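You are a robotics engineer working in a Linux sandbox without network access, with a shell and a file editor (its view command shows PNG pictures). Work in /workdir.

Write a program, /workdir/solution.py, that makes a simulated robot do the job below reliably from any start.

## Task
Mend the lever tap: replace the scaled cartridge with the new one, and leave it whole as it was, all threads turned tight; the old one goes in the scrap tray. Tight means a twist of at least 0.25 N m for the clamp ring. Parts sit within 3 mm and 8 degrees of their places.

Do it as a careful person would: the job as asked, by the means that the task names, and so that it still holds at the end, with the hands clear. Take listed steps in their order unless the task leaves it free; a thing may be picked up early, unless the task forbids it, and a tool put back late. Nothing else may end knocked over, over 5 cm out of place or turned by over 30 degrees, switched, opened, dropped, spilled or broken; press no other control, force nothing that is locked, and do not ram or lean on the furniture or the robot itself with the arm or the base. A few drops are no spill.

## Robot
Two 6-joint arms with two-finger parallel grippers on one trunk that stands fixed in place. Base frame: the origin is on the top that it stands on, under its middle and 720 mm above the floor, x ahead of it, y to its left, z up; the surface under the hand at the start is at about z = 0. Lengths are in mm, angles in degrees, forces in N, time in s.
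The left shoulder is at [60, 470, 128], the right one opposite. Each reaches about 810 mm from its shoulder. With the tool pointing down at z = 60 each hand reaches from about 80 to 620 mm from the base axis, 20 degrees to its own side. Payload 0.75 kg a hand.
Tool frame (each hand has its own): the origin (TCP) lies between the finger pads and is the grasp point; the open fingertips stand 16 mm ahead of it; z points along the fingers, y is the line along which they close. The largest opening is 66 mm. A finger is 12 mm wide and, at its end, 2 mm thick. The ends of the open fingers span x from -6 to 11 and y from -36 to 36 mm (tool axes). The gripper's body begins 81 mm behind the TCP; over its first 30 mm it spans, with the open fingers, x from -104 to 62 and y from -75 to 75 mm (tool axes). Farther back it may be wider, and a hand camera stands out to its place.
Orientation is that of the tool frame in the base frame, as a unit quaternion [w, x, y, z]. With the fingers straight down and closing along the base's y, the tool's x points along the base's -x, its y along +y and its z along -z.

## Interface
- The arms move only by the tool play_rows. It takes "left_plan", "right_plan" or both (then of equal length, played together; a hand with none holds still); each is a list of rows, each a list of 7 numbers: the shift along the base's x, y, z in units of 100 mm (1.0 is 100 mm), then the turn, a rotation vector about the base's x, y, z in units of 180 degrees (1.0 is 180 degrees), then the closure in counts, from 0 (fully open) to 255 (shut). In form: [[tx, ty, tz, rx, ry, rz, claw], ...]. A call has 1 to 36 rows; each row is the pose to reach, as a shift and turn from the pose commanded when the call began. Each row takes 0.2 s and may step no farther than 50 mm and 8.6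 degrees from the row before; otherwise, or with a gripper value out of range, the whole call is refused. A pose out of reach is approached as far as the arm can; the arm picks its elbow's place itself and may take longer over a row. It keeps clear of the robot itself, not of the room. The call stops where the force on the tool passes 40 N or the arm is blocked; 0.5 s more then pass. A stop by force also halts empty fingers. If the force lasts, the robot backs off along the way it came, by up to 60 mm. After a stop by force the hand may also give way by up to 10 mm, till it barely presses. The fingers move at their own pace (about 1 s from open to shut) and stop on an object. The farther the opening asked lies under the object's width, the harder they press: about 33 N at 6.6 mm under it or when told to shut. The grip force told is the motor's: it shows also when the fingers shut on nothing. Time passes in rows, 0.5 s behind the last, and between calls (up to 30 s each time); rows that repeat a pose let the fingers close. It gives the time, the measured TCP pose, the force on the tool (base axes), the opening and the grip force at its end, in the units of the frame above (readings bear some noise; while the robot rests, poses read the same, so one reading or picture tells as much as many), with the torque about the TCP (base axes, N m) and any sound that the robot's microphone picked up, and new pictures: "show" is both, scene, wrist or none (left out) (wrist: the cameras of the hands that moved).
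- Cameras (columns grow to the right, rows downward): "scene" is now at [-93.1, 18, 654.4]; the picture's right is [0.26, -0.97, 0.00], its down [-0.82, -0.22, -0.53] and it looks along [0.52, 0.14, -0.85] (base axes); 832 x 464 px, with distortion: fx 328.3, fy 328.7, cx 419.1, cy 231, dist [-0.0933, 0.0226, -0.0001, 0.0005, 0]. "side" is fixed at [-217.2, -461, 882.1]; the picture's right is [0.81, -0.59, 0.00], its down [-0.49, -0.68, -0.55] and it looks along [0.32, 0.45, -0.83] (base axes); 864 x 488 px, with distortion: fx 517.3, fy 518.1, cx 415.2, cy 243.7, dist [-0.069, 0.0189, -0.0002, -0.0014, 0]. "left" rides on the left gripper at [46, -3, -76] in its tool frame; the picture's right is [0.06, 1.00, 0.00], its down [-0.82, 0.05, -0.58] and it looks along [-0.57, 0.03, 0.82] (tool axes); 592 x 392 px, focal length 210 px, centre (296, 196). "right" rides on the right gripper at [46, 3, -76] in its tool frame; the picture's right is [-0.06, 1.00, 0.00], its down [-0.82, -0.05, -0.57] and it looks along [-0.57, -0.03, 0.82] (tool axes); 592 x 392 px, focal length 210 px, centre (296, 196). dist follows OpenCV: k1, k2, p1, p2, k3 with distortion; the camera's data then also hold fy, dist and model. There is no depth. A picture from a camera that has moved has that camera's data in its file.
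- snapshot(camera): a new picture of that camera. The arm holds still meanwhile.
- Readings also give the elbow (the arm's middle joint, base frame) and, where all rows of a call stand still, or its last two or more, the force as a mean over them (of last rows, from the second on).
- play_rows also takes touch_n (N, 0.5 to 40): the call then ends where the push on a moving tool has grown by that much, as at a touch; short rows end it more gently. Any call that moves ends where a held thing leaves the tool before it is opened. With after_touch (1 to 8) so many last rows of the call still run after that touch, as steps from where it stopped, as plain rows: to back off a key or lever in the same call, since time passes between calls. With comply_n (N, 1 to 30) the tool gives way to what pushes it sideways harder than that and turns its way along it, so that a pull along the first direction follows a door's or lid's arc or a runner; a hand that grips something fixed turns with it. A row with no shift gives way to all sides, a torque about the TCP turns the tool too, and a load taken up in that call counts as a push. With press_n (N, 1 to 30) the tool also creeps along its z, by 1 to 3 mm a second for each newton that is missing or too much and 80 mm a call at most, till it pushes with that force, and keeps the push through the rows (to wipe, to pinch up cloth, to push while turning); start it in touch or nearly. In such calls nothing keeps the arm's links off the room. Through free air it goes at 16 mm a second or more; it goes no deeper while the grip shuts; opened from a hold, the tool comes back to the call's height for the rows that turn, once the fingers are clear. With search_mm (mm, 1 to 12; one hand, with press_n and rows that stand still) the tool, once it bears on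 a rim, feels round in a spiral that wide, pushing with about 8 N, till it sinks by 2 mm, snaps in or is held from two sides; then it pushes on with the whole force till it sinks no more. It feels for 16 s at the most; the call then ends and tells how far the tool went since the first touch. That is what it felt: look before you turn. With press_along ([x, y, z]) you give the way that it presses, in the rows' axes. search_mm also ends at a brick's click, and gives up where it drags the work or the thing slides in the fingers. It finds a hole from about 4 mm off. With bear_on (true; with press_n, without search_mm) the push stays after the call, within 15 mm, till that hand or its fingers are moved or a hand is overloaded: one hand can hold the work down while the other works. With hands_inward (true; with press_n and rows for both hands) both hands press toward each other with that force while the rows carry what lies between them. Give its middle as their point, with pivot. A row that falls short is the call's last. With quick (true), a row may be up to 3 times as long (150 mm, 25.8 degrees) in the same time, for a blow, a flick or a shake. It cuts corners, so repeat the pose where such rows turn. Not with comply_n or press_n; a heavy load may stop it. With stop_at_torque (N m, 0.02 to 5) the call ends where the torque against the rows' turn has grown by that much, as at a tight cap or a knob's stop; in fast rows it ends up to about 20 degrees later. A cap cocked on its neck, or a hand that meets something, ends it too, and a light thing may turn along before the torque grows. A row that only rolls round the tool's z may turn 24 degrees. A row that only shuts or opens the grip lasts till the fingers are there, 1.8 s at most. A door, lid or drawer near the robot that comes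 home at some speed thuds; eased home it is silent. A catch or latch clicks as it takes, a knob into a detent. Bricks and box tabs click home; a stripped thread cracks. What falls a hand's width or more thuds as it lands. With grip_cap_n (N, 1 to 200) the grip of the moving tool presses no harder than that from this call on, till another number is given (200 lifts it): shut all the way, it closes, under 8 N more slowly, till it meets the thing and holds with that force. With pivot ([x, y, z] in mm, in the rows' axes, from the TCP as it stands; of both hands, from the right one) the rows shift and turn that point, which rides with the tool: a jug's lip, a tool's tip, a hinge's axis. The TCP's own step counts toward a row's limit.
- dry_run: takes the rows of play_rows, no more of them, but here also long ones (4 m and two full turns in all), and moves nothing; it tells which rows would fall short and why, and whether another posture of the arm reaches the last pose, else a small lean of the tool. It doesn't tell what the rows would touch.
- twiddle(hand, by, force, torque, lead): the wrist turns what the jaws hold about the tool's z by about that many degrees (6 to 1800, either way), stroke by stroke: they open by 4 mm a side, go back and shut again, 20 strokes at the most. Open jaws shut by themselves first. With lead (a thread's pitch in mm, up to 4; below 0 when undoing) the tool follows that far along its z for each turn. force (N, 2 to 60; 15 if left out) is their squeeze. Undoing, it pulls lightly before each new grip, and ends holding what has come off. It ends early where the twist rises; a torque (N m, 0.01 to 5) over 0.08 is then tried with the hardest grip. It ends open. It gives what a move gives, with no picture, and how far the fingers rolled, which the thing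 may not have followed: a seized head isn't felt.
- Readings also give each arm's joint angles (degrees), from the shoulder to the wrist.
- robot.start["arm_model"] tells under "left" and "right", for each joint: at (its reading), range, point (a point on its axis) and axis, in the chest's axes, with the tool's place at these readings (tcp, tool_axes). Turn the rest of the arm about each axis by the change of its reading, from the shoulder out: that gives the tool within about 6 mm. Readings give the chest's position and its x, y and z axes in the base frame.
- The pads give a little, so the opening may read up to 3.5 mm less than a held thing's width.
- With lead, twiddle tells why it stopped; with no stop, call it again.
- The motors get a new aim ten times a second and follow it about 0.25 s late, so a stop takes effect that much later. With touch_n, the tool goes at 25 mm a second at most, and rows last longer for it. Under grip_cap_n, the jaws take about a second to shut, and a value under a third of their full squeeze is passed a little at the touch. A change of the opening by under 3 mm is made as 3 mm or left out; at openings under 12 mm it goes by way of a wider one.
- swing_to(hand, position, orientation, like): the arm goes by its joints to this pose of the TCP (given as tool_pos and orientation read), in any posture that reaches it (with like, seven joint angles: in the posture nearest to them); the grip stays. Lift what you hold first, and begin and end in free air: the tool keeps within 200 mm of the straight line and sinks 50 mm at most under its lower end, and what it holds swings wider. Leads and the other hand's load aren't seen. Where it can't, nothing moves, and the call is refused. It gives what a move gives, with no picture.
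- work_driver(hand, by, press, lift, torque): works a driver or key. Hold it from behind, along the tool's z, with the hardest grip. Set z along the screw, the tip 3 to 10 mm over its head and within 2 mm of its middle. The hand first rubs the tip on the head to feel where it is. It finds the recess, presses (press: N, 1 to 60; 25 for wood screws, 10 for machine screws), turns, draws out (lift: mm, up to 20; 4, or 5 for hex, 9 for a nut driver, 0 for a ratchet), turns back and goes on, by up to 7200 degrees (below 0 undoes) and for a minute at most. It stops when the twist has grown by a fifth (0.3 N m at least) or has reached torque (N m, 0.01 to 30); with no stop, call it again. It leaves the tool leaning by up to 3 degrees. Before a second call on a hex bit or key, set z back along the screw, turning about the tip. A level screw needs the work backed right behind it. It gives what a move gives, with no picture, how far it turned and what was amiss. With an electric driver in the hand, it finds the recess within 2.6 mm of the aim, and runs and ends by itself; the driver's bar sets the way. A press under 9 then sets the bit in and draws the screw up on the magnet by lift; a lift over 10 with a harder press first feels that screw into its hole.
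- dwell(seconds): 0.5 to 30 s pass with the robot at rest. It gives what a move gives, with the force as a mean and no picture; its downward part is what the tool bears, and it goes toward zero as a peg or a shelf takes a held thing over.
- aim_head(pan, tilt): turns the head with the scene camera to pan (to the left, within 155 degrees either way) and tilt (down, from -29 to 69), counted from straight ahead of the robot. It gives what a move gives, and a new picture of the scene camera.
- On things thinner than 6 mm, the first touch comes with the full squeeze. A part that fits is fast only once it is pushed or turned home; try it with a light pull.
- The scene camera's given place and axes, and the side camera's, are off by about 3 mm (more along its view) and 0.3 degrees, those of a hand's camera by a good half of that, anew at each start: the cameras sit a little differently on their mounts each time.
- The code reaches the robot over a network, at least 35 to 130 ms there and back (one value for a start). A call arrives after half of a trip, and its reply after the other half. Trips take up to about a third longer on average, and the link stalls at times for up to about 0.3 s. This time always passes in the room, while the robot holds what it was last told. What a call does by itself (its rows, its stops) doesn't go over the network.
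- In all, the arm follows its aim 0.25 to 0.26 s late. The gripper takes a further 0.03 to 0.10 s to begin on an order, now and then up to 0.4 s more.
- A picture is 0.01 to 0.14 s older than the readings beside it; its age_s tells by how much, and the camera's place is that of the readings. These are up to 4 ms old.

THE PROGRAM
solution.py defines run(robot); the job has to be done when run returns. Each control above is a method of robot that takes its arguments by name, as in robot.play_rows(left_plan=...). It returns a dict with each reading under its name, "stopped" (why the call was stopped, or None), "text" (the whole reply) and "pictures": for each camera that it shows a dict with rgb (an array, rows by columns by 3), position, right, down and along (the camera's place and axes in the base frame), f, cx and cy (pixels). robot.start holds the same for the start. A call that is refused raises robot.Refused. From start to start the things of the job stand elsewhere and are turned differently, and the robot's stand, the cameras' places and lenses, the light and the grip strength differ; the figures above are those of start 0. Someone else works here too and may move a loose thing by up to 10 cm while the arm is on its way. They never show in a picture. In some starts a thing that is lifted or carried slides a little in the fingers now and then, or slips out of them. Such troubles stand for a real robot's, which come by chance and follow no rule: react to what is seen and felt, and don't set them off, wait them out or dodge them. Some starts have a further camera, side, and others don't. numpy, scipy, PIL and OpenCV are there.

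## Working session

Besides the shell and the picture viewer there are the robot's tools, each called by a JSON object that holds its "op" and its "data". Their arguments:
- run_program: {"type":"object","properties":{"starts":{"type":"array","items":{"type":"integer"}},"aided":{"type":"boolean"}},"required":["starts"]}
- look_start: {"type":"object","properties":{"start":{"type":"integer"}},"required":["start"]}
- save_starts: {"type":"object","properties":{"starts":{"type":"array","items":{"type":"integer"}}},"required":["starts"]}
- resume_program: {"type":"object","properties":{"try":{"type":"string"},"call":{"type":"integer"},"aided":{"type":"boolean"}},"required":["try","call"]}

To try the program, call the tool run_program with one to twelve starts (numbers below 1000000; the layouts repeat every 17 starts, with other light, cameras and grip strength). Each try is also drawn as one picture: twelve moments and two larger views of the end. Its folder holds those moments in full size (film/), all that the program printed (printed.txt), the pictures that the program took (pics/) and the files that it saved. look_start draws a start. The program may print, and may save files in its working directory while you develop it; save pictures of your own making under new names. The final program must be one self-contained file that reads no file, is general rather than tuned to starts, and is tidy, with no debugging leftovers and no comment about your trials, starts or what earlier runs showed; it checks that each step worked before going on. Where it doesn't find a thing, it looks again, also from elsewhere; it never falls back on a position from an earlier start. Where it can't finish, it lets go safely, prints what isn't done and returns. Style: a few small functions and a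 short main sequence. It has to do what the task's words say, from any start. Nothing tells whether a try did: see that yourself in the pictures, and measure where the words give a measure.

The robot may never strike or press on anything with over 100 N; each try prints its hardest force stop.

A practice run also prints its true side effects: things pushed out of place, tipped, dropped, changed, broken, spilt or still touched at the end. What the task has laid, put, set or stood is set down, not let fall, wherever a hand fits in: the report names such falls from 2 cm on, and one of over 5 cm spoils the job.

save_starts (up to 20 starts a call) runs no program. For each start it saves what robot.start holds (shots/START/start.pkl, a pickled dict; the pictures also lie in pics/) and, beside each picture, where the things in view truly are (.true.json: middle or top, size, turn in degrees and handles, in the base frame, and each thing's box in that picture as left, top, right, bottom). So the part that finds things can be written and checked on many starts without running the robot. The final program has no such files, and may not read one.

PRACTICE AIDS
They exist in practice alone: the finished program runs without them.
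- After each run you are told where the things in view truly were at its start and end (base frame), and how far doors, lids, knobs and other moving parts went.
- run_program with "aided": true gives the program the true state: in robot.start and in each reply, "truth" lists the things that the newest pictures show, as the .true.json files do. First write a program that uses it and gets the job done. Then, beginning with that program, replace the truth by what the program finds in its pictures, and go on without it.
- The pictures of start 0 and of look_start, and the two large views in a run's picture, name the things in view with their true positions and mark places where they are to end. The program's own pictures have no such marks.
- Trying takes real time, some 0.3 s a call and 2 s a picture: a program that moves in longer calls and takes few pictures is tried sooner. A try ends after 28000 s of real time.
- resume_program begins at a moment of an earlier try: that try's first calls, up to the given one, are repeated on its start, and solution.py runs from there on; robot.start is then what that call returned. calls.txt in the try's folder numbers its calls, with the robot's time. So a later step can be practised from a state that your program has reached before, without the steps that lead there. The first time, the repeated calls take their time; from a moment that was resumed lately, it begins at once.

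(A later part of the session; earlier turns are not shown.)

```bash
cd /workdir && cat job.py
```

```text
from arm import *

# ---------------------------------------------------------------- finding things

SEEN = 0.5      # the likeness from which a thing counts as found
TABLE = grid(np.arange(-140, 400, 2), np.arange(-460, 460, 2))


def best_of(found):
    return max(found, key=lambda entry: entry[0], default=(0.0, None))


def search(view, edges, around, radius, yaws):
    """The best pose of an upright thing near a place, as (likeness, pose)."""
    steps = np.arange(-radius, radius + 1, 50)
    guesses = [Pose(around + offset).turned(yaw) for offset in grid(steps, steps).reshape(-1, 3) for yaw in yaws]
    found = scan(view, edges, guesses, 26, max(2, view.pose.at[2] / 200))
    return best_of(locate(view, edges, pose, [2, 2, 0.5, 0.01, 0.01, 4]) for _, pose in found[:4])


def blue_patch(view):
    """Where the new cartridge's blue body shows on the table, or None."""
    red, green, blue = np.moveaxis(view.colours(view.project(TABLE + 18 * UP)), -1, 0)
    is_blue = (blue - green > 0.2 * blue + 5) & (blue - red > 0.4 * blue + 5)
    area = cv2.GaussianBlur(4 * cv2.boxFilter(is_blue.astype(np.float32), -1, (19, 19), normalize=False), (0, 0), 3)
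    return Pose(TABLE.reshape(-1, 3)[area.argmax()]) if area.max() > 40 else None


def from_above(view, height=0.0):
    """The logarithms of the colours over TABLE."""
    return np.log(cv2.GaussianBlur(view.colours(view.project(TABLE + height * UP)), (0, 0), 1.0).clip(1))


def bare_table(view):
    """For each point of TABLE, how far it is from anything but bare table (mm)."""
    colours = from_above(view)
    red, green, blue = np.moveaxis(colours, -1, 0)
    usual = np.median(colours[green - red > 0.05], axis=0)
    bare = ((green - red > 0.5 * (usual[1] - usual[0])) & (np.abs(green - blue - usual[1] + usual[2]) < 0.2)
            & (green > usual[1] - 0.9))
    return 2 * cv2.distanceTransform(cv2.medianBlur(bare.astype(np.uint8), 5), cv2.DIST_L2, 5)


def newcomers(before, after):
    """The places on the table where something has appeared between two pictures, the plainest first."""
    change = from_above(after, 15).clip(3) - from_above(before, 15).clip(3)
    change = cv2.GaussianBlur(np.linalg.norm(change - np.median(change, axis=(0, 1)), axis=-1), (0, 0), 6)
    peaks = (change == cv2.dilate(change, np.ones((25, 25)))) & (change > 0.12) & (bare_table(after) < 12)
    return TABLE[peaks][np.argsort(-change[peaks])]


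# ---------------------------------------------------------------- room for the hand

def hand_points(opening):
    """Points on the outside of fingers, rail, motor and camera, in the tool's frame."""
    fingers = [[x, y, 16 - up] for up in (0, 20, 40, 65) for x in (-1 - 0.16 * up, 9 + 0.31 * up)
               for y in (opening / 2, opening / 2 + 3 + 0.55 * up)]
    body = [[25, 82, -69], [-25, 82, -69], [25, 45, -69], [-25, 45, -69],
            [-104, 25, -81], [-85, 50, -81], [-65, 25, -81], [62, 15, -65]]
    half = np.array(fingers + body, float)
    return np.vstack([half, half * [1, -1, 1]])


def clearance(points, obstacles):
    """The least distance of points (last but one axis) from obstacles (end, end, radius, top)."""
    gaps = []
    for a, b, radius, top in obstacles:
        a, way = np.array(a[:2]), np.subtract(b[:2], a[:2])
        share = np.clip((points[..., :2] - a) @ way / (way @ way + 1e-9), 0, 1)
        aside, above = apart(points[..., :2], a + share[..., None] * way) - radius, points[..., 2] - top
        gaps.append(np.where(above > 0, np.hypot(aside.clip(0), above), aside).min(-1))
    return np.min(gaps, axis=0)


def placed_shape(place, shape):
    return [(place @ [*a, 0], place @ [*b, 0], radius, top) for a, b, radius, top in shape] if place else []


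# Obstacles are made of upright bars with round ends: their ends (x, y), radius and top.
TAP_SHAPE = [((0, 0), (0, 0), 28, 155), ((0, -20), (0, -100), 13, 83), ((0, -100), (0, -184), 13, 98),
             ((-35, -60), (-35, 60), 30, 22), ((35, -60), (35, 60), 30, 22),
             ((50, 0), (115, -45), 18, 55), ((50, 0), (115, 45), 18, 55)]
LEAFLET_SHAPE = [((x, -200), (x, 200), 25, min(2 * x + 50, 265)) for x in range(20, 200, 30)]
TRUNK_SHAPE = [((0, 0), (0, 0), 22, 700), ((0, 0), (0, 0), 50, 60)]
FOOT_SHAPE = [((0, 0), (0, 0), 116, 60), ((0, 0), (0, 0), 75, 170)]
TRUNK_BERTH = 135.0     # from this far off the hand clears the trunk however it is turned


def within_reach(arm, pose, floor=160):
    """The pose, lowered if the arm cannot reach so high there."""
    heights = np.arange(pose.at[2], floor, -4)
    return next(filter(arm.reaches, map(pose.level, heights)), pose.level(min(floor, pose.at[2])))


def off_trunk(at):
    return at * np.r_[[max(1, TRUNK_BERTH / apart(at, ORIGIN))] * 2, 1]


def route(arm, goal):
    """The way to a pose: up, over everything and round the trunk, and down."""
    start = arm.pose()
    first, last = (np.r_[pose.at, arm.yaw(pose.axes), lean_of(pose.axes)] for pose in (start, goal))
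    if apart(first, last) < 30 and np.abs(last - first)[3:].max() < 15:
        first[2] = last[2] = max(first[2], last[2])
        between = []
    else:
        cruise = 195 if not arm.part else 170 if arm.part.height > 50 else 184
        first[2], last[2] = max(first[2], cruise), max(last[2], cruise)
        between = [Pose(off_trunk(step[:3]), upright(*step[3:])) for step in np.linspace(first, last, 7)]
    return [within_reach(arm, pose) for pose in (start.level(first[2]), *between, goal.level(last[2]))] + [goal]


def travel(arm, goal, within=2.0):
    if not arm.move(*route(arm, goal), pace=35, swing=8):
        raise Trouble(f"the {arm.side} hand met something on its way")
    arm.settle(goal, within)


def rest(*arms):
    for arm in arms:
        if apart(arm.pose().at, arm.home.at) > 10:
            travel(arm, arm.home, 6)


def carrying(arm, at, yaw):
    """The tool's pose, turned by yaw, at which what it holds stands upright at a place."""
    tool = arm.held.inverse()
    return Pose(at).turned(yaw - yaw_of(tool.axes)) @ tool


class Job:
    """What is known of the table, and where the hands have room on it."""

    def __init__(self, robot):
        self.rig = Rig(robot)
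        self.left, self.right = Arm(self.rig, "left", lean=-15.0), Arm(self.rig, "right", lean=0.0)
        self.handle, self.dome, self.ring, self.old, self.new = self.parts = tap_parts()
        self.overview = self.bare = self.leaflet = self.tray = None

    def loose_shapes(self, but):
        return [(part.pose.at, part.pose @ [0, -part.lever, 0], 24 if part.height < 50 else 18, part.height)
                for part in self.parts if part.pose and part is not but]

    def obstacles(self, arm, but):
        shapes = placed_shape(arm.tap, TAP_SHAPE) + placed_shape(self.leaflet, LEAFLET_SHAPE) + TRUNK_SHAPE
        for shoulder in (self.left.shoulder, self.right.shoulder):
            shapes += placed_shape(Pose(shoulder), FOOT_SHAPE)
        return shapes + self.loose_shapes(but)

    def best_grasp(self, arm, part):
        """The hold on a loose part that leaves most room round the hand, in the part's frame; or None."""
        spins = (50, 70, 90, 110, 130, 270) if part.lever else range(0, 360, part.period or 6)
        holds = [part.grasp(ORIGIN, spin, lean) for spin in spins for lean in (0, -20, 20)]
        points, obstacles, ranked = hand_points(part.width + 20), self.obstacles(arm, part), []
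        for hold in holds:
            goal = part.pose @ hold
            room = min(clearance(goal @ points, obstacles), 20)
            effort = 0.03 * abs(arm.yaw(goal.axes) - arm.easy_yaw) + 0.7 * abs(lean_of(hold.axes))
            effort += 0.1 * abs(wrap(yaw_of(hold.axes) - 90)) if part.lever else 0
            if room > -8:
                ranked.append((room - effort, hold))
        for merit, hold in sorted(ranked, key=lambda entry: -entry[0]):
            if arm.reaches(part.pose @ hold) and arm.can_follow(route(arm, part.pose @ hold), part.width + 20):
                note('grasp plan', part.name, yaw_of((part.pose @ hold).axes), lean_of(hold.axes), merit)  # DEV
                return hold
        return None

    def parking(self, arm):
        """The tool's pose for standing what it holds on a bare spot with room all round."""
        part, spots, ranked = arm.part, TABLE[::5, ::5].reshape(-1, 3), []
        reach = apart(spots, arm.shoulder)
        effort = 0.02 * apart(spots, arm.tap.at) + 0.2 * (np.abs(reach - 310) - 110).clip(0)
        for turned in (0, 45, -45):
            tool = carrying(arm, ORIGIN, arm.easy_yaw + turned)
            spine = tool @ arm.held @ line(ORIGIN, [0, -part.lever, 0], 3)
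            bare = np.min([np.roll(self.bare, (-at[:2] / 2).astype(int), (0, 1))[::5, ::5].ravel() for at in spine], 0)
            points = np.vstack([tool @ hand_points(FULL_OPENING), *(arc(24, 0, count=8) + at for at in spine)])
            room = np.minimum(clearance(spots[:, None] + points, self.obstacles(arm, part)), 0.6 * (bare - 25))
            merit = np.where((room > 5) & (reach < 480), np.minimum(room, 24) - effort - 0.1 * abs(turned), -np.inf)
            ranked += [(merit[k], tool.moved(spots[k])) for k in np.argsort(-merit)[:8] if merit[k] > -np.inf]
        for merit, goal in sorted(ranked, key=lambda entry: -entry[0]):
            if arm.can_follow(route(arm, goal), part.width + 20):
                note('parking', part.name, goal.at, yaw_of(goal.axes), merit)  # DEV
                return goal
        raise Trouble(f"there is no room on the table for the {part.name}")


# ---------------------------------------------------------------- looking

def tap_yaw(arm):
    return arm.easy_yaw + yaw_of(arm.tap.axes)


def seated(arm, part):
    return arm.tap @ Pose(part.seat * UP)


def survey(job):
    """Find tap, tray, leaflet, new cartridge and bare table with the head's camera."""
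    rest(job.left, job.right)
    for pan, tilt in ((0, 66), (-25, 60), (25, 60), (0, 45)):
        view = View(job.rig.call("aim_head", pan=pan, tilt=tilt)["pictures"]["scene"])
        score, tap = search(view, tap_edges, np.array([200.0, 0, 0]), 150, range(-30, 31, 6))
        note('survey', score, tap.at, yaw_of(tap.axes))  # DEV
        if score > 0.45:
            job.left.tap = job.right.tap = tap.level(0)
            job.overview, job.bare, job.new.pose = view, bare_table(view), blue_patch(view)
            score, leaflet = search(view, leaflet_edges, np.array([350.0, 0, 0]), 200, range(-30, 31, 3))
            note('leaflet', score, leaflet.at, yaw_of(leaflet.axes))  # DEV
            job.leaflet = leaflet if score > SEEN else None
            return
    raise Trouble("the tap is not to be seen")


def calibrate(arm, top, lowest):
    """Learn how the arm truly stands, from pictures of the tap's plate and of the edges at its top."""
    views, inward = [], np.sign(arm.shoulder[1]) * np.array([0.0, 1.0, 0.0])
    before = arm.offsets, arm.mount, arm.tap
    arm.grip(FULL_OPENING)
    for stations in (((30, 1.0), (0, 1.0), (0, 0.5), (25, 0.1)), ((45, 0.3), (15, 0.75), (45, 0.9))):
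        for up, turned in stations:
            station = Pose(arm.tap.at + (lowest + up) * UP, upright(tap_yaw(arm) - turned * arm.easy_yaw))
            station = next((station.moved(shift * inward) for shift in range(0, 100, 5)
                            if arm.reaches(station.moved((shift - 8) * inward))), station)
            if views:
                arm.settle(station, 4, pace=25)
            else:
                travel(arm, station, 4)
            views.append(arm.look())
        fit_mount(arm, views)
        if fit_joints(arm, views, top) > SEEN:
            return
        arm.offsets, arm.mount, arm.tap = before
        for view in views:
            view.tool, view.pose = arm.camera(view, arm.offsets)
    raise Trouble(f"the {arm.side} hand's pictures do not match the tap")


def hover(arm, part):
    """The pose of the hand for looking down on a part in the tap."""
    above = max(part.seat + part.height, STEM_TOP) + 12 - part.tips
    return part.grasp(arm.tap.at + above * UP, tap_yaw(arm), arm.lean)


def inspect(arm, part):
    """The pose of a part on the tap, seated or perched, or None if it is not there."""
    arm.grip(FULL_OPENING)
    yaws = range(0, 60, 10) if part.period == 60 else [0]
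    for step in ([0, 0, 0], [0, 0, 12, 0, 0, -0.3 * arm.easy_yaw]):
        travel(arm, hover(arm, part).moved(np.array(step)), 1.5)
        view = arm.look()
        score, pose = best_of(locate(view, part.fitted_edges, seated(arm, part).turned(yaw), part.spread(1.5, 2))
                              for yaw in yaws)
        if score < SEEN:
            guesses = [arm.tap @ Pose(z * UP).turned(yaw) for z in np.arange(part.seat, part.entry + 5, 6) for yaw in yaws]
            score, pose = best_of(locate(view, part.fitted_edges, guess, part.spread(3, 3, 8)) for guess in guesses)
            score -= 0.05
        note('inspect', part.name, score, pose.at - seated(arm, part).at, yaw_of(pose.axes), tilt_of(pose.axes))  # DEV
        if score > SEEN:
            return pose
    return None


def ground(job, arm, at):
    """The place on whatever lies under a point: the tap's plate, the tray or the table."""
    on = lambda thing, x, y: thing and np.all(np.abs(thing.inverse() @ at)[:2] < [x, y])
    return np.r_[at[:2], PLATE_TOP if on(arm.tap, 60, 80) else TRAY_FLOOR if on(job.tray, 50, 65) else 0.0]


def sight(job, arm, part, around):
    """Look for a loose part where it was last seen, else near a place; True if it is there."""
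    view = arm.look()
    score, pose = locate(view, part.edges, part.pose, part.spread(4)) if part.pose else (0.0, None)
    if score < SEEN + 0.1:
        score, pose = search(view, part.edges, ground(job, arm, around), 50, np.arange(0, part.period or 1, 10))
        if pose:
            score, pose = locate(view, part.edges, pose, part.spread(2))
    note('sight', part.name, score, pose and pose.at, pose and yaw_of(pose.axes))  # DEV
    others = job.loose_shapes(part)
    seen = score > SEEN and not (others and clearance(pose.at[None], others) < 0)
    part.pose = pose if seen else None
    return seen


def look_at(job, arm, part, at):
    """Bring the hand's camera over a place and look for a part there."""
    hold = part.pose and job.best_grasp(arm, part)
    stations = [(part.pose @ hold).level(124)] if hold else []
    stations += [Pose(off_trunk(at), upright(arm.easy_yaw + turned, lean)).level(170)
                 for turned, lean in ((0, 0), (0, -20), (-45, 0), (45, 0), (0, -35))]
    for station in stations:
        if arm.reaches(station) and arm.can_follow(route(arm, station), FULL_OPENING):
            travel(arm, station, 3)
            return sight(job, arm, part, at)
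    return False


def find(job, arm, part):
    """Find a loose part: where it was last seen, where the table has changed, else all round the tap."""
    arm.grip(FULL_OPENING)
    if part.pose and look_at(job, arm, part, part.pose.at):
        return
    part.pose = None
< truncated lines 304-340 >
...ld, part.pose = part, goal.inverse() @ place, None


def lift_clear(job, arm):
    """Lift what is held off the table, and a little away from whatever is nearest."""
    start, obstacles = arm.pose().moved(8 * UP), job.obstacles(arm, arm.part)
    points = np.vstack([hand_points(arm.part.width), arm.held @ arc(20, 0, count=8)])
    steps = [np.zeros(3), *arc(12, 0, count=8)]
    step = max(steps, key=lambda step: min(clearance(start.moved(step) @ points, obstacles), 12))
    arm.move(start, start.moved(step), pace=6)


def pick_up(job, arm, part):
    """Take a loose part after a last look from close by; one that lies awkwardly is first stood elsewhere."""
    for _ in range(5):
        find(job, arm, part)
        hold = job.best_grasp(arm, part)
        if not hold:
            raise Trouble(f"there is no room for the hand at the {part.name}")
        travel(arm, (part.pose @ hold).moved((part.height - part.tips + 12) * UP), 1.5)
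        score, place = locate(arm.look(), part.edges, part.pose, part.spread(2))
        note('close', part.name, score, part.pose.to(place))  # DEV
        if score > SEEN and apart(place.at, part.pose.at) < 6:
            grasp(arm, part, place, place @ hold)
            lift_clear(job, arm)
            if abs(lean_of(hold.axes)) < 1 or part is job.old:
                return
            park(job, arm)
    raise Trouble(f"the {part.name} is not where it was seen")


def set_down(job, arm, goal):
    """Lower what is held till it stands, let go, and see that it stays."""
    part = arm.part
    travel(arm, goal.moved(18 * UP))
    for _ in range(3):
        arm.move(goal.moved(-10 * UP), pace=2, touch_n=6)
        if arm.pose().at[2] < goal.at[2] + 10:
            break
    else:
        raise Trouble(f"something is in the way of the {part.name}")
    note('down', part.name, goal.to(arm.pose()))  # DEV
    place = arm.pose() @ arm.held
    part.pose = Pose(ground(job, arm, place.at)).turned(yaw_of(place.axes))
    arm.grip(part.width + 20)
    arm.rise(part.height - part.tips + 14, pace=8)
    if not sight(job, arm, part, place.at):
        raise Trouble(f"the {part.name} does not stand where it was put")


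def park(job, arm):
    """Leave what is held on the table."""
    patch = job.new.pose and blue_patch(job.rig.look("scene"))
    if patch and apart(patch.at, job.new.pose.at) > 25:
        job.new.pose = patch
    set_down(job, arm, job.parking(arm))


def draw_off(arm, part, place):
    """Take hold of a part on the tap and pull it straight up till it is clear."""
    grasp(arm, part, place, part.grasp(place.at, tap_yaw(arm), arm.lean))
    start, height = arm.pose(), arm.tap.at[2] + clear_height(part) + 6 - place.at[2]
    arm.move(start.moved(height * UP), pace=5)
    note('pull', part.name, arm.pose().at - start.at, arm.read('opening'), arm.read('ft_force'))  # DEV
    if arm.pose().at[2] < start.at[2] + height - 18:
        arm.grip(part.width + 20)
        raise Trouble(f"the {part.name} does not come off")


def clear_height(part):
    """The height of a part's foot at which it may be carried over the tap."""
    return 10 + (RIM if part.height > 50 else STEM_TOP)


def wiggle(arm, radius):
    """Feel for a hole in a spiral, keeping the push."""
    start, shares = arm.pose(), np.arange(1, 33) / 32
    steps = (radius * np.minimum(1, 1.15 * shares))[:, None] * heading(4 * 360 * shares)
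    arm.follow([start.moved(step) for step in [*steps, steps[-1] / 2, ORIGIN]])


def sink(arm, depth):
    """Lower the hand to a height with a light push, wiggling where it sticks; True if it got there."""
    told, radius = arm.pose().at[2], 1.0
    while radius < 3.6:
        before = arm.pose().at[2]
        aim = max(before - 5.5, depth - 3)
        arm.rise(aim - told)
        told, now = aim, arm.pose().at[2]
        stuck = now > before - 1.2
        note('sink', now - depth, told - depth, arm.pose().at - arm.tap.at, arm.read('ft_force'))  # DEV
        if now < depth + (2.2 if stuck else 0.7):
            break
        if stuck:
            wiggle(arm, radius)
            radius += 0.8
    arm.rise(arm.pose().at[2] - told - 1.5)
    return arm.pose().at[2] < depth + 2.7


def insert(arm, depth):
    """Carry what is held to the tap and lower it till its foot is at depth."""
    part = arm.part

    def tool(height):
        place = arm.tap.moved(height * UP)
        return place @ arm.held.inverse() if part.lever else carrying(arm, place.at, tap_yaw(arm))

    travel(arm, tool(clear_height(part)))
    for _ in range(3):
        see_held(arm)
        arm.settle(tool(clear_height(part)), 1.5)
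        arm.settle(tool(part.entry + 7), 0.8, pace=6)
        arm.settle(tool(part.entry + 3.5), 0.45, pace=2)
        note('entry', part.name, tool(part.entry + 3.5).to(arm.pose()))  # DEV
        if sink(arm, tool(depth).at[2]):
            return
        arm.move(tool(clear_height(part)), pace=4)
    raise Trouble(f"the {part.name} does not go in")


def let_go(arm, part):
    """Open the fingers and draw them straight up from a part in the tap."""
    arm.grip(part.width + 20)
    arm.move(arm.pose().level(hover(arm, part).at[2]), pace=8)


def put_on(job, arm, part, depth):
    """Get a part down to depth on the tap, wherever it now is; gives its pose there."""
    pose = not part.pose and inspect(arm, part)
    for _ in range(3):
        if pose and pose.at[2] < arm.tap.at[2] + depth + 4.5 and tilt_of(pose.axes) < 5:
            return pose
        if pose:
            draw_off(arm, part, pose)
        else:
            pick_up(job, arm, part)
        job.rig.sounds = ""
        insert(arm, depth)
        let_go(arm, part)
        pose = inspect(arm, part)
    raise Trouble(f"the {part.name} does not sit straight")


def aim_at(arm, part, pose):
    """Take the tap's axis from a part that is seated in it."""
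    if abs(pose.at[2] - seated(arm, part).at[2]) < 4.5 and tilt_of(pose.axes) < 1:
        arm.tap = Pose([*pose.at[:2], arm.tap.at[2]], arm.tap.axes)


# ---------------------------------------------------------------- the clamp ring

STROKE, STROKE_LEAD = 120.0, 0.5    # the turn of one stroke, and how far it moves the ring
THREAD_START = 100.5                # the height of the ring's foot as it rests on the thread
TIGHT = 0.55                        # N m as the wrist reads it, its own friction included


def regrip(arm, ring, place, middle):
    """Open, turn to about middle and take the ring by its flats; gives the hand's turn."""
    middle += yaw_of(arm.tap.axes)
    yaw = middle + wrap(yaw_of(place.axes) - middle, 60)
    for higher in (0.8, 2.5, 0.8):
        goal = ring.grasp(place.at + higher * UP, yaw)
        arm.grip(58)
        arm.move(goal.level(max(goal.at[2] + 1, arm.pose().at[2] - 8)), goal, pace=8, swing=20, quick=True)
        arm.settle(goal, 1.4, pace=4)
        if abs(arm.grip(0) - ring.width) < 1.8:
            return yaw
        note('regrip missed', arm.read('opening'), goal.to(arm.pose()))  # DEV
    raise Trouble("the fingers missed the clamp ring's flats")


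def unscrew_ring(job):
    """Turn the ring back stroke by stroke till a light pull lifts it, and leave it on the table."""
    arm, ring = job.right, job.ring
    place = not ring.pose and inspect(arm, ring)
    if not place:
        return find(job, arm, ring)
    aim_at(arm, ring, place)
    for _ in range(16):
        yaw = regrip(arm, ring, place, -45)
        held = Pose(place.at - arm.pose().at).turned(yaw)
        end = Pose(arm.pose().at + STROKE_LEAD * UP, upright(yaw + STROKE))
        arm.move(end, end.moved(6 * UP), pace=3, swing=14, quick=True)
        place = place.moved(STROKE_LEAD * UP)
        note('undo', end.at - arm.tap.at, end.to(arm.pose()), arm.read('opening'), arm.read('ft_force'))  # DEV
        if arm.read("ft_force")[2] > -10 and arm.rise(5) and arm.pose().at[2] > end.at[2] + 4.5:
            arm.part, arm.held = ring, Pose([0, 0, -held.at[2]], DOWN)
            arm.move(carrying(arm, arm.tap.at + clear_height(ring) * UP, yaw + STROKE), pace=5)
            return park(job, arm)
    raise Trouble("the clamp ring does not come off")


def snug(arm):
    """Turn on by small steps till the twist shows that the ring is tight."""
    for _ in range(7):
        arm.follow([arm.pose().turned(-0.8)])
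        note('snug', arm.read('torque'), yaw_of(arm.pose().axes))  # DEV
        if arm.read("torque")[2] > TIGHT:
            return True
    return False


def turn_tight(arm, ring):
    """Screw the ring on from the start of its thread; gives how far it is then short of its seat."""
    short = THREAD_START - ring.seat
    for _ in range(14):
        start = arm.pose()
        end = Pose(start.at - STROKE_LEAD * UP, upright(yaw_of(start.axes) - STROKE))
        stopped = not arm.move(end, swing=8.0 if short > 1.5 * STROKE_LEAD else 2.0, stop_at_torque=0.4)
        tight = stopped and snug(arm)
        yaw = yaw_of(arm.pose().axes)
        short -= STROKE_LEAD * wrap(yaw_of(start.axes) - yaw) / STROKE
        note('screw', short, arm.pose().at - arm.tap.at, yaw, arm.read('torque'), arm.read('opening'))  # DEV
        if tight:
            return short
        regrip(arm, ring, Pose(seated(arm, ring).at + max(short, 0) * UP).turned(yaw), 75)
    raise Trouble("the clamp ring does not get tight")


def screw_ring(job):
    arm, ring = job.right, job.ring
    if not ring.pose:
        unscrew_ring(job)
    pick_up(job, arm, ring)
    insert(arm, THREAD_START)
    short = turn_tight(arm, ring)
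    let_go(arm, ring)
    pose = inspect(arm, ring)
    if short > 1.5 or not pose or pose.at[2] > seated(arm, ring).at[2] + 3:
        raise Trouble("the clamp ring is not screwed down")
    aim_at(arm, ring, pose)


# ---------------------------------------------------------------- the other steps

def pull_off(job, part):
    """Pull the handle or the dome cover off, and leave it on the table."""
    arm = job.right
    place = not part.pose and inspect(arm, part)
    if not place:
        return find(job, arm, part)
    aim_at(arm, part, place)
    draw_off(arm, part, place)
    park(job, arm)


def find_tray(job, arm):
    """Find the scrap tray with the head's camera."""
    rest(arm)
    for _ in range(2):
        score, job.tray = search(job.rig.look("scene"), tray_edges, np.array([150.0, 200, 0]), 175, range(-90, 90, 10))
        note('tray', score, job.tray.at, yaw_of(job.tray.axes))  # DEV
        if score > SEEN:
            return
    job.tray = None
    raise Trouble("the scrap tray is not to be seen")


def over_tray(job, arm):
    """Bring the hand over the scrap tray and see that it is still there."""
    for _ in range(3):
        travel(arm, Pose(job.tray.at, upright(arm.easy_yaw, arm.lean)).moved([0, -15, 0]).level(170), 4)
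        score, tray = locate(arm.look(), tray_edges, job.tray, [4, 4, 0.5, 0.01, 0.01, 3])
        note('tray below', score, job.tray.to(tray))  # DEV
        if score > 0.35:
            job.tray = tray
            return
        find_tray(job, arm)
    raise Trouble("the scrap tray is not where it was seen")


def scrap_old(job):
    """Lift the old cartridge out and stand it in the scrap tray."""
    arm, old = job.left, job.old
    place = not old.pose and inspect(arm, old)
    if place:
        draw_off(arm, old, place)
    else:
        find(job, arm, old)
        if ground(job, arm, old.pose.at)[2] != TRAY_FLOOR:
            pick_up(job, arm, old)
    if arm.part:
        over_tray(job, arm)
        set_down(job, arm, carrying(arm, ground(job, arm, job.tray.at), arm.easy_yaw))
    if ground(job, arm, old.pose.at)[2] != TRAY_FLOOR:
        raise Trouble("the old cartridge is not in the scrap tray")
    rest(arm)


def fit_cartridge(job):
    aim_at(job.right, job.new, put_on(job, job.right, job.new, job.new.seat))


def press_home(job, arm, part, pose):
    """Press on a part with the fingertips till it snaps in."""
    arm.grip(part.press_width)
    arm.settle(Pose(pose.at + (part.top + 20) * UP + 4 * heading(tap_yaw(arm)), upright(tap_yaw(arm))), 0.8)
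    pushed, free = 10, arm.rise(-10)
    while free and "snap" not in job.rig.sounds and pushed < 70:
        pushed, free = pushed + 3, arm.rise(-3, pace=1.5)
        note('press', pushed, arm.pose().at - pose.at, arm.read('ft_force'), job.rig.sounds)  # DEV
    arm.move(arm.pose().moved((pushed * free + 12) * UP), pace=5)


def push_on(job, part):
    """Put the dome cover or the handle back on."""
    arm = job.right
    press_home(job, arm, part, put_on(job, arm, part, part.seat + 1))
    pose = inspect(arm, part)
    if "snap" not in job.rig.sounds or not pose:
        raise Trouble(f"the {part.name} did not snap in")
    aim_at(arm, part, pose)


def back_off(job):
    """Put down whatever the hands hold, and lift them clear."""
    for arm in (job.left, job.right):
        with suppress(Trouble):
            if arm.part:
                park(job, arm)
        with suppress(Trouble):
            for _ in range(3):
                if arm.part:
                    arm.move(arm.pose().level(15), pace=5, touch_n=8)
        with suppress(Trouble):
            arm.grip(FULL_OPENING)
            if arm.pose().at[2] < 170:
                arm.move(within_reach(arm, arm.pose().level(180)), pace=8)


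def attempt(job, step):
    """Do a step, beginning it anew where something goes wrong; gives the last trouble, or None."""
    for _ in range(4):
        try:
            step()
            return None
        except Trouble as trouble:
            failure = trouble
            note('TROUBLE', trouble)  # DEV
            job.rig.look("scene")  # DEV
            back_off(job)
    return failure


def run(robot):
    job = Job(robot)
    steps = [
        ("find the tap", lambda: survey(job)),
        ("sight the tap with the right hand", lambda: calibrate(job.right, [(arc(19.4, 147.5, -60, 240), ANY)], 195)),
        ("pull the handle off", lambda: pull_off(job, job.handle)),
        ("pull the dome cover off", lambda: pull_off(job, job.dome)),
        ("unscrew the clamp ring", lambda: unscrew_ring(job)),
        ("clear the right hand", lambda: rest(job.right)),
        ("find the scrap tray", lambda: find_tray(job, job.left)),
        ("sight the tap with the left hand", lambda: calibrate(job.left, rim_edges(None), 176)),
        ("scrap the old cartridge", lambda: scrap_old(job)),
        ("fit the new cartridge", lambda: fit_cartridge(job)),
        ("screw the clamp ring tight", lambda: screw_ring(job)),
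        ("press the dome cover on", lambda: push_on(job, job.dome)),
        ("press the handle on", lambda: push_on(job, job.handle)),
    ]
    for done, (name, step) in enumerate(steps):
        mark(job, name)  # DEV
        trouble = attempt(job, step)
        if trouble:
            print(f"Stopped: {trouble}. Not done: {', '.join(name for name, _ in steps[done:])}.")
            break
    else:
        print("The tap is mended.")
    attempt(job, lambda: rest(job.left, job.right))
```

```bash
cd /workdir && sed -n 300,345p job.py; cat tools/gen.py; cat tools/exp_drop.py; cat tools/lv.py; cat tools/sumry.py
```

```text
    arm.grip(FULL_OPENING)
    if part.pose and look_at(job, arm, part, part.pose.at):
        return
    part.pose = None
    rest(job.left, job.right)
    places = list(newcomers(job.overview, job.rig.look("scene")))
    places = [at for at in places if clearance(at[None], job.loose_shapes(part) + TRUNK_SHAPE) > 10][:5]
    note('newcomers', *places)  # DEV
    for at in places + [arm.tap.at + offset for offset in arc(100, 0, count=6)]:
        if look_at(job, arm, part, at):
            return
    raise Trouble(f"the {part.name} is not to be seen")


def see_held(arm):
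    """Measure how the part lies in the fingers."""
    view, part = arm.look(), arm.part
    pads, guess = view.tool @ Pose([4, 0, 11]), view.tool @ arm.held
    spread = np.array([2, 0.15, 2.5, 0.3, 2.5, 3 if part.lever else 0.2])
    score, pose = locate(view, part.edges, guess, spread, pads)
    if score < SEEN:
        slid = [pads @ Pose([0, 0, down], turn([0, tip, 0])) @ pads.inverse() for down in (0, 5) for tip in (-12, 0, 12)]
        score, pose = best_of(locate(view, part.edges, slide @ guess, 1.5 * spread, pads) for slide in slid)
    note('held', part.name, score, (view.tool.inverse() @ pose).at, arm.held.to(view.tool.inverse() @ pose))  # DEV
    if score < 0.4:
        raise Trouble(f"the {part.name} does not lie in the fingers as it should")
    arm.held = view.tool.inverse() @ pose


# ---------------------------------------------------------------- handling

def grasp(arm, part, place, goal):
    """Come straight down on a part and take hold of it."""
    arm.grip(part.width + 20)
    arm.settle(goal.level(max(arm.pose().at[2] - 1, goal.at[2])), 1.5)
    arm.settle(goal, 0.8)
    opening = arm.grip(0)
    note('grasp', part.name, opening, goal.to(arm.pose()))  # DEV
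    if abs(opening - part.width) > 3:
        raise Trouble(f"the fingers missed the {part.name}")
    arm.part, arm.held, part.pose = part, goal.inverse() @ place, None


def lift_clear(job, arm):
    """Lift what is held off the table, and a little away from whatever is nearest."""
    start, obstacles = arm.pose().moved(8 * UP), job.obstacles(arm, arm.part)
from lv import *
def turned_edges(profile):
    corners = np.array(profile, float)
    section = np.zeros((400, 400), np.uint8)
    section = cv2.erode(cv2.fillPoly(section, [np.int32(4 * corners + [0, 8])], 1), np.ones((5, 5)))
    def edges(eye):
        strokes = [arc(r, z, count=int(12 + 1.2 * r)) for r, z in profile if r]
        for (r, z), (s, t) in zip(profile, profile[1:]):
            if r == s and r < apart(eye, ORIGIN):
                sides = np.degrees(np.arctan2(eye[1], eye[0]) + np.array([1, -1]) * np.arccos(r / apart(eye, ORIGIN)))
                strokes += [line(at + z * UP, at + t * UP, int(abs(z - t) / 2.5) + 2)[1:-1] for at in r * heading(sides)]
        seen = []
        for stroke in strokes:
            way = (eye - stroke) / np.linalg.norm(eye - stroke, axis=1, keepdims=True)
            rays = stroke[:, None] + np.arange(1, 60, 0.7)[:, None] * way[:, None]
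            places = np.int32(4 * np.stack([rays[..., 2] + 2, apart(rays, ORIGIN)])).clip(0, 399)
            hidden = np.flatnonzero(section[tuple(places)].any(1))
            runs = [run[k > 0:] for k, run in enumerate(np.split(stroke, hidden))]
            seen += [(run, ANY) for run in runs if len(run) > 2]
        return seen
    return edges
CART=turned_edges([(0,74),(4.3,74),(4.3,51.2),(12,51.2),(12,28.3),(17.5,28.3),(17.5,0),(0,0)])
DOME=turned_edges([(12.5,19),(20.8,19),(24.25,13.4),(24.25,0),(22.4,0),(22.4,11)])
RING=turned_edges([(12.3,19.3),(19.5,19.3),(19.5,0),(12.3,0)])
HUB=turned_edges([(0,26.5),(19.4,24.5),(21,22),(21,0),(4.8,0),(4.8,18),(0,18)])
def HANDLE(eye):
    return HUB(eye)+[(line([x,-80,z+4.2],[x,-25,z],16),ANY) for x,z in ((7.6,24 if eye[2]>24 else 19),(-7.6,24 if eye[2]>24 else 19))]
GEN={'new cartridge':CART,'old cartridge':CART,'dome cover':DOME,'clamp ring':RING,'handle':HANDLE}
def RING2(eye): return ring_edges(eye) if eye[2]>apart(eye,ORIGIN)*.3+19 else RING(eye)
GEN['clamp ring']=RING2
def st(rv,z,c,step,roll=0): 
    a=turn(rv)@turn([0,0,roll]);p=Pose(-a@np.array(c,float)*[1,1,0]+z*UP,a)
    return [Pose(ORIGIN).turned(y)@p for y in np.arange(0,*step)]
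C=[0,0,37];D=[0,0,9];H=[0,-30,18]
ST={'new cartridge':[st([0,0,0],0,C,(1,1)),st([90,0,0],17.5,C,(360,10))],
'dome cover':[st([0,0,0],0,D,(1,1)),st([90,0,0],24.25,D,(360,12)),st([180,0,0],19,D,(1,1))],
'clamp ring':[st([0,0,0],0,D,(60,10)),st([90,0,0],19.5,D,(360,12)),st([180,0,0],19.3,D,(1,1))],
'handle':[st([0,0,0],0,H,(360,8)),st([0,90,0],21,H,(360,8),8.7),st([0,-90,0],21,H,(360,8),-8.7),st([177,0,0],26.5,H,(360,8))]}
def search2(view,edges,around,radius,stances,step=2):
    steps = np.arange(-radius, radius + 1, 50)
    guesses = [s.moved(around + offset) for offset in grid(steps, steps).reshape(-1, 3) for s in stances]
    found = scan(view, edges, guesses, 26, step)
    out=[]
    for _,pose in found[:4]:
        sc,pose=locate(view, edges, pose, [2, 2, 0.5, 0.01, 0.01, 4],Pose(pose.at))
        out.append((sc,pose))
    return best_of(out)
HUB=turned_edges([(0,26.5),(20,23.5),(21,21),(21,0),(6.4,0),(0,6)])
def HANDLE(eye):
    lever=[(line([x,-92,z+6.3],[x,-26,z],14),ANY) for x in (7.6,-7.6) for z in (23.4,18) if (eye[2]>24)==(z>20) or x*eye[0]>0.3*7.6*np.linalg.norm(eye)]
    return HUB(eye)+lever
GEN['handle']=HANDLE
def run(robot):
    job = Job(robot); mark(job, 'exp'); arm = job.right
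    rng = np.random.default_rng(int(abs(sum(robot.start['right_tool_pos']) * 1000)))
    survey(job); calibrate(arm, [(arc(19.4, 147.5, -60, 240), ANY)], 195)
    def drop(job, arm):
        part = arm.part; goal = job.parking(arm); clean = rng.random() < 0.5
        if clean:
            travel(arm, goal.moved([0, 45, 0]).level(200), 6)
            steps, arm.slack = arm.steps([goal.moved([0, y, 0]).level(200) for y in (15, -15, -45, -45)])
            plan = arm.plan(steps, arm.claw); arm.claw = 0.0
            for row in plan['right_plan'][1:]: row[6] = 0
            arm.part = None; job.rig.call('play_rows', **plan)
        else:
            lean = rng.uniform(45, 75)
            travel(arm, goal.level(200), 6)
            arm.move(Pose([*goal.at[:2], 200], upright(yaw_of(goal.axes), -lean)))
            arm.move(arm.pose().level(rng.uniform(100, 170)))
            arm.grip(66)
        arm.move(goal.level(200)); rest(arm)
        job.rig.robot.snapshot(camera='scene')
        t = [q for q in _S['truth'] or [] if q['name'].endswith(part.name)]
        note('DROP', part.name, 'clean' if clean else 'tumbled', goal.at, t and (t[0]['centre'], {k: v for k, v in t[0].items() if k not in ('name', 'centre', 'box')}))
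        at = np.array(t[0]['centre'], float) if t else goal.at
        part.pose = Pose(at).level(0)
        for z, turned in ((170, 0), (125, -40)):
            station = Pose(off_trunk(at), upright(90 + turned)).level(z)
            if arm.reaches(station) and arm.can_follow(route(arm, station), 66):
                travel(arm, station, 4); arm.look(); note('LOOK', part.name)
    globals()['park'] = drop
    for step in (lambda: pull_off(job, job.handle), lambda: pull_off(job, job.dome), lambda: unscrew_ring(job),
                 lambda: (pick_up(job, arm, job.new), drop(job, arm))):
        try: step()
        except Trouble as t: note('TROUBLE', t); back_off(job)
    rest(arm)
import sys,pickle;sys.path.insert(0,'/workdir')
from solution import *
def load(f):
    d=pickle.load(open(f,'rb'));v=View.__new__(View)
    v.rgb=d['rgb'].astype(np.float32);v.pose=Pose(*d['pose']);v.tool=Pose(*d['tool']);v.stated=Pose(*d['stated']);v.focal=d['focal'];v.centre=d['centre'];v.dist=np.zeros(5)
    v.joints=d['joints'];v.opening=d['opening'];v.d=d
    sm=cv2.GaussianBlur(v.rgb,(0,0),0.7);v.slopes=[np.gradient(sm,axis=a) for a in (1,0)]
    v.tap=d['tap'] and Pose(*d['tap']);v.held=d['held'] and Pose(*d['held'][1:])
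    return v
def draw(v,items,scale=2,crop=None,gain=1.0):
    im=cv2.resize((v.rgb*gain).clip(0,255).astype('uint8')[...,::-1],None,fx=scale,fy=scale,interpolation=cv2.INTER_CUBIC).copy()
    for k,(edges,pose) in enumerate(items):
        if pose is None: continue
        for e,c in edges(pose.inverse()@v.pose.at):
            for p in (v.project(pose@e)+.5)*scale: cv2.circle(im,(int(p[0]),int(p[1])),1,[(0,255,255),(255,0,255),(0,255,0)][k%3],-1)
    if crop: im=im[int(crop[1]*scale):int(crop[3]*scale),int(crop[0]*scale):int(crop[2]*scale)]
    return im
def mont(ims,cols,out='/workdir/tmp/a.png'):
    h=max(i.shape[0] for i in ims);w=max(i.shape[1] for i in ims)
    ims=[cv2.copyMakeBorder(i,0,h-i.shape[0],0,w-i.shape[1],0) for i in ims]
    while len(ims)%cols: ims.append(np.zeros_like(ims[0]))
    cv2.imwrite(out,np.vstack([np.hstack(ims[k:k+cols]) for k in range(0,len(ims),cols)]))
PAL=[(200,0,0),(0,150,0),(0,0,220),(0,160,200),(180,0,180),(160,160,0),(0,0,0),(120,120,255),(120,200,120),(255,140,100),(100,100,100),(0,80,130)]
def scat(x,y,c=None,xl=None,yl=None,title='',S=300):
    x,y=np.array(x),np.array(y);xl=xl or tuple(np.percentile(x,[.3,99.7]));yl=yl or tuple(np.percentile(y,[.3,99.7]))
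    im=np.full((S,S,3),255,'uint8');px=lambda a:int((a-xl[0])/(xl[1]-xl[0])*(S-1));py=lambda a:int((yl[1]-a)/(yl[1]-yl[0])*(S-1))
    cv2.line(im,(px(0),0),(px(0),S),(200,200,200));cv2.line(im,(0,py(0)),(S,py(0)),(200,200,200));cv2.rectangle(im,(0,0),(S-1,S-1),(0,0,0))
    for k in range(len(x)): cv2.circle(im,(px(x[k]),py(y[k])),1,PAL[int(c[k])%12] if c is not None else PAL[0],-1)
    cv2.putText(im,'%s x%.2f..%.2f y%.2f..%.2f'%(title,*xl,*yl),(3,12),0,.38,(0,0,0));return im
import sys,glob,re
for d in sorted(glob.glob(f'/workdir/runs/{sys.argv[1]}_start*'),key=lambda d:int(d.split('start')[1])):
    s=int(d.split('start')[1]);L=open(d+'/printed.txt').read().splitlines()
    print('---',s,'layout',s%17,L[-1][:150])
    pat=sys.argv[2] if len(sys.argv)>2 else 'TROUBLE|>>(?!.*heard: (pop|snap)$)'
    for l in open(d+'/log.txt').read().splitlines():
        if re.search(pat,l): print('   ',l[:200])
```

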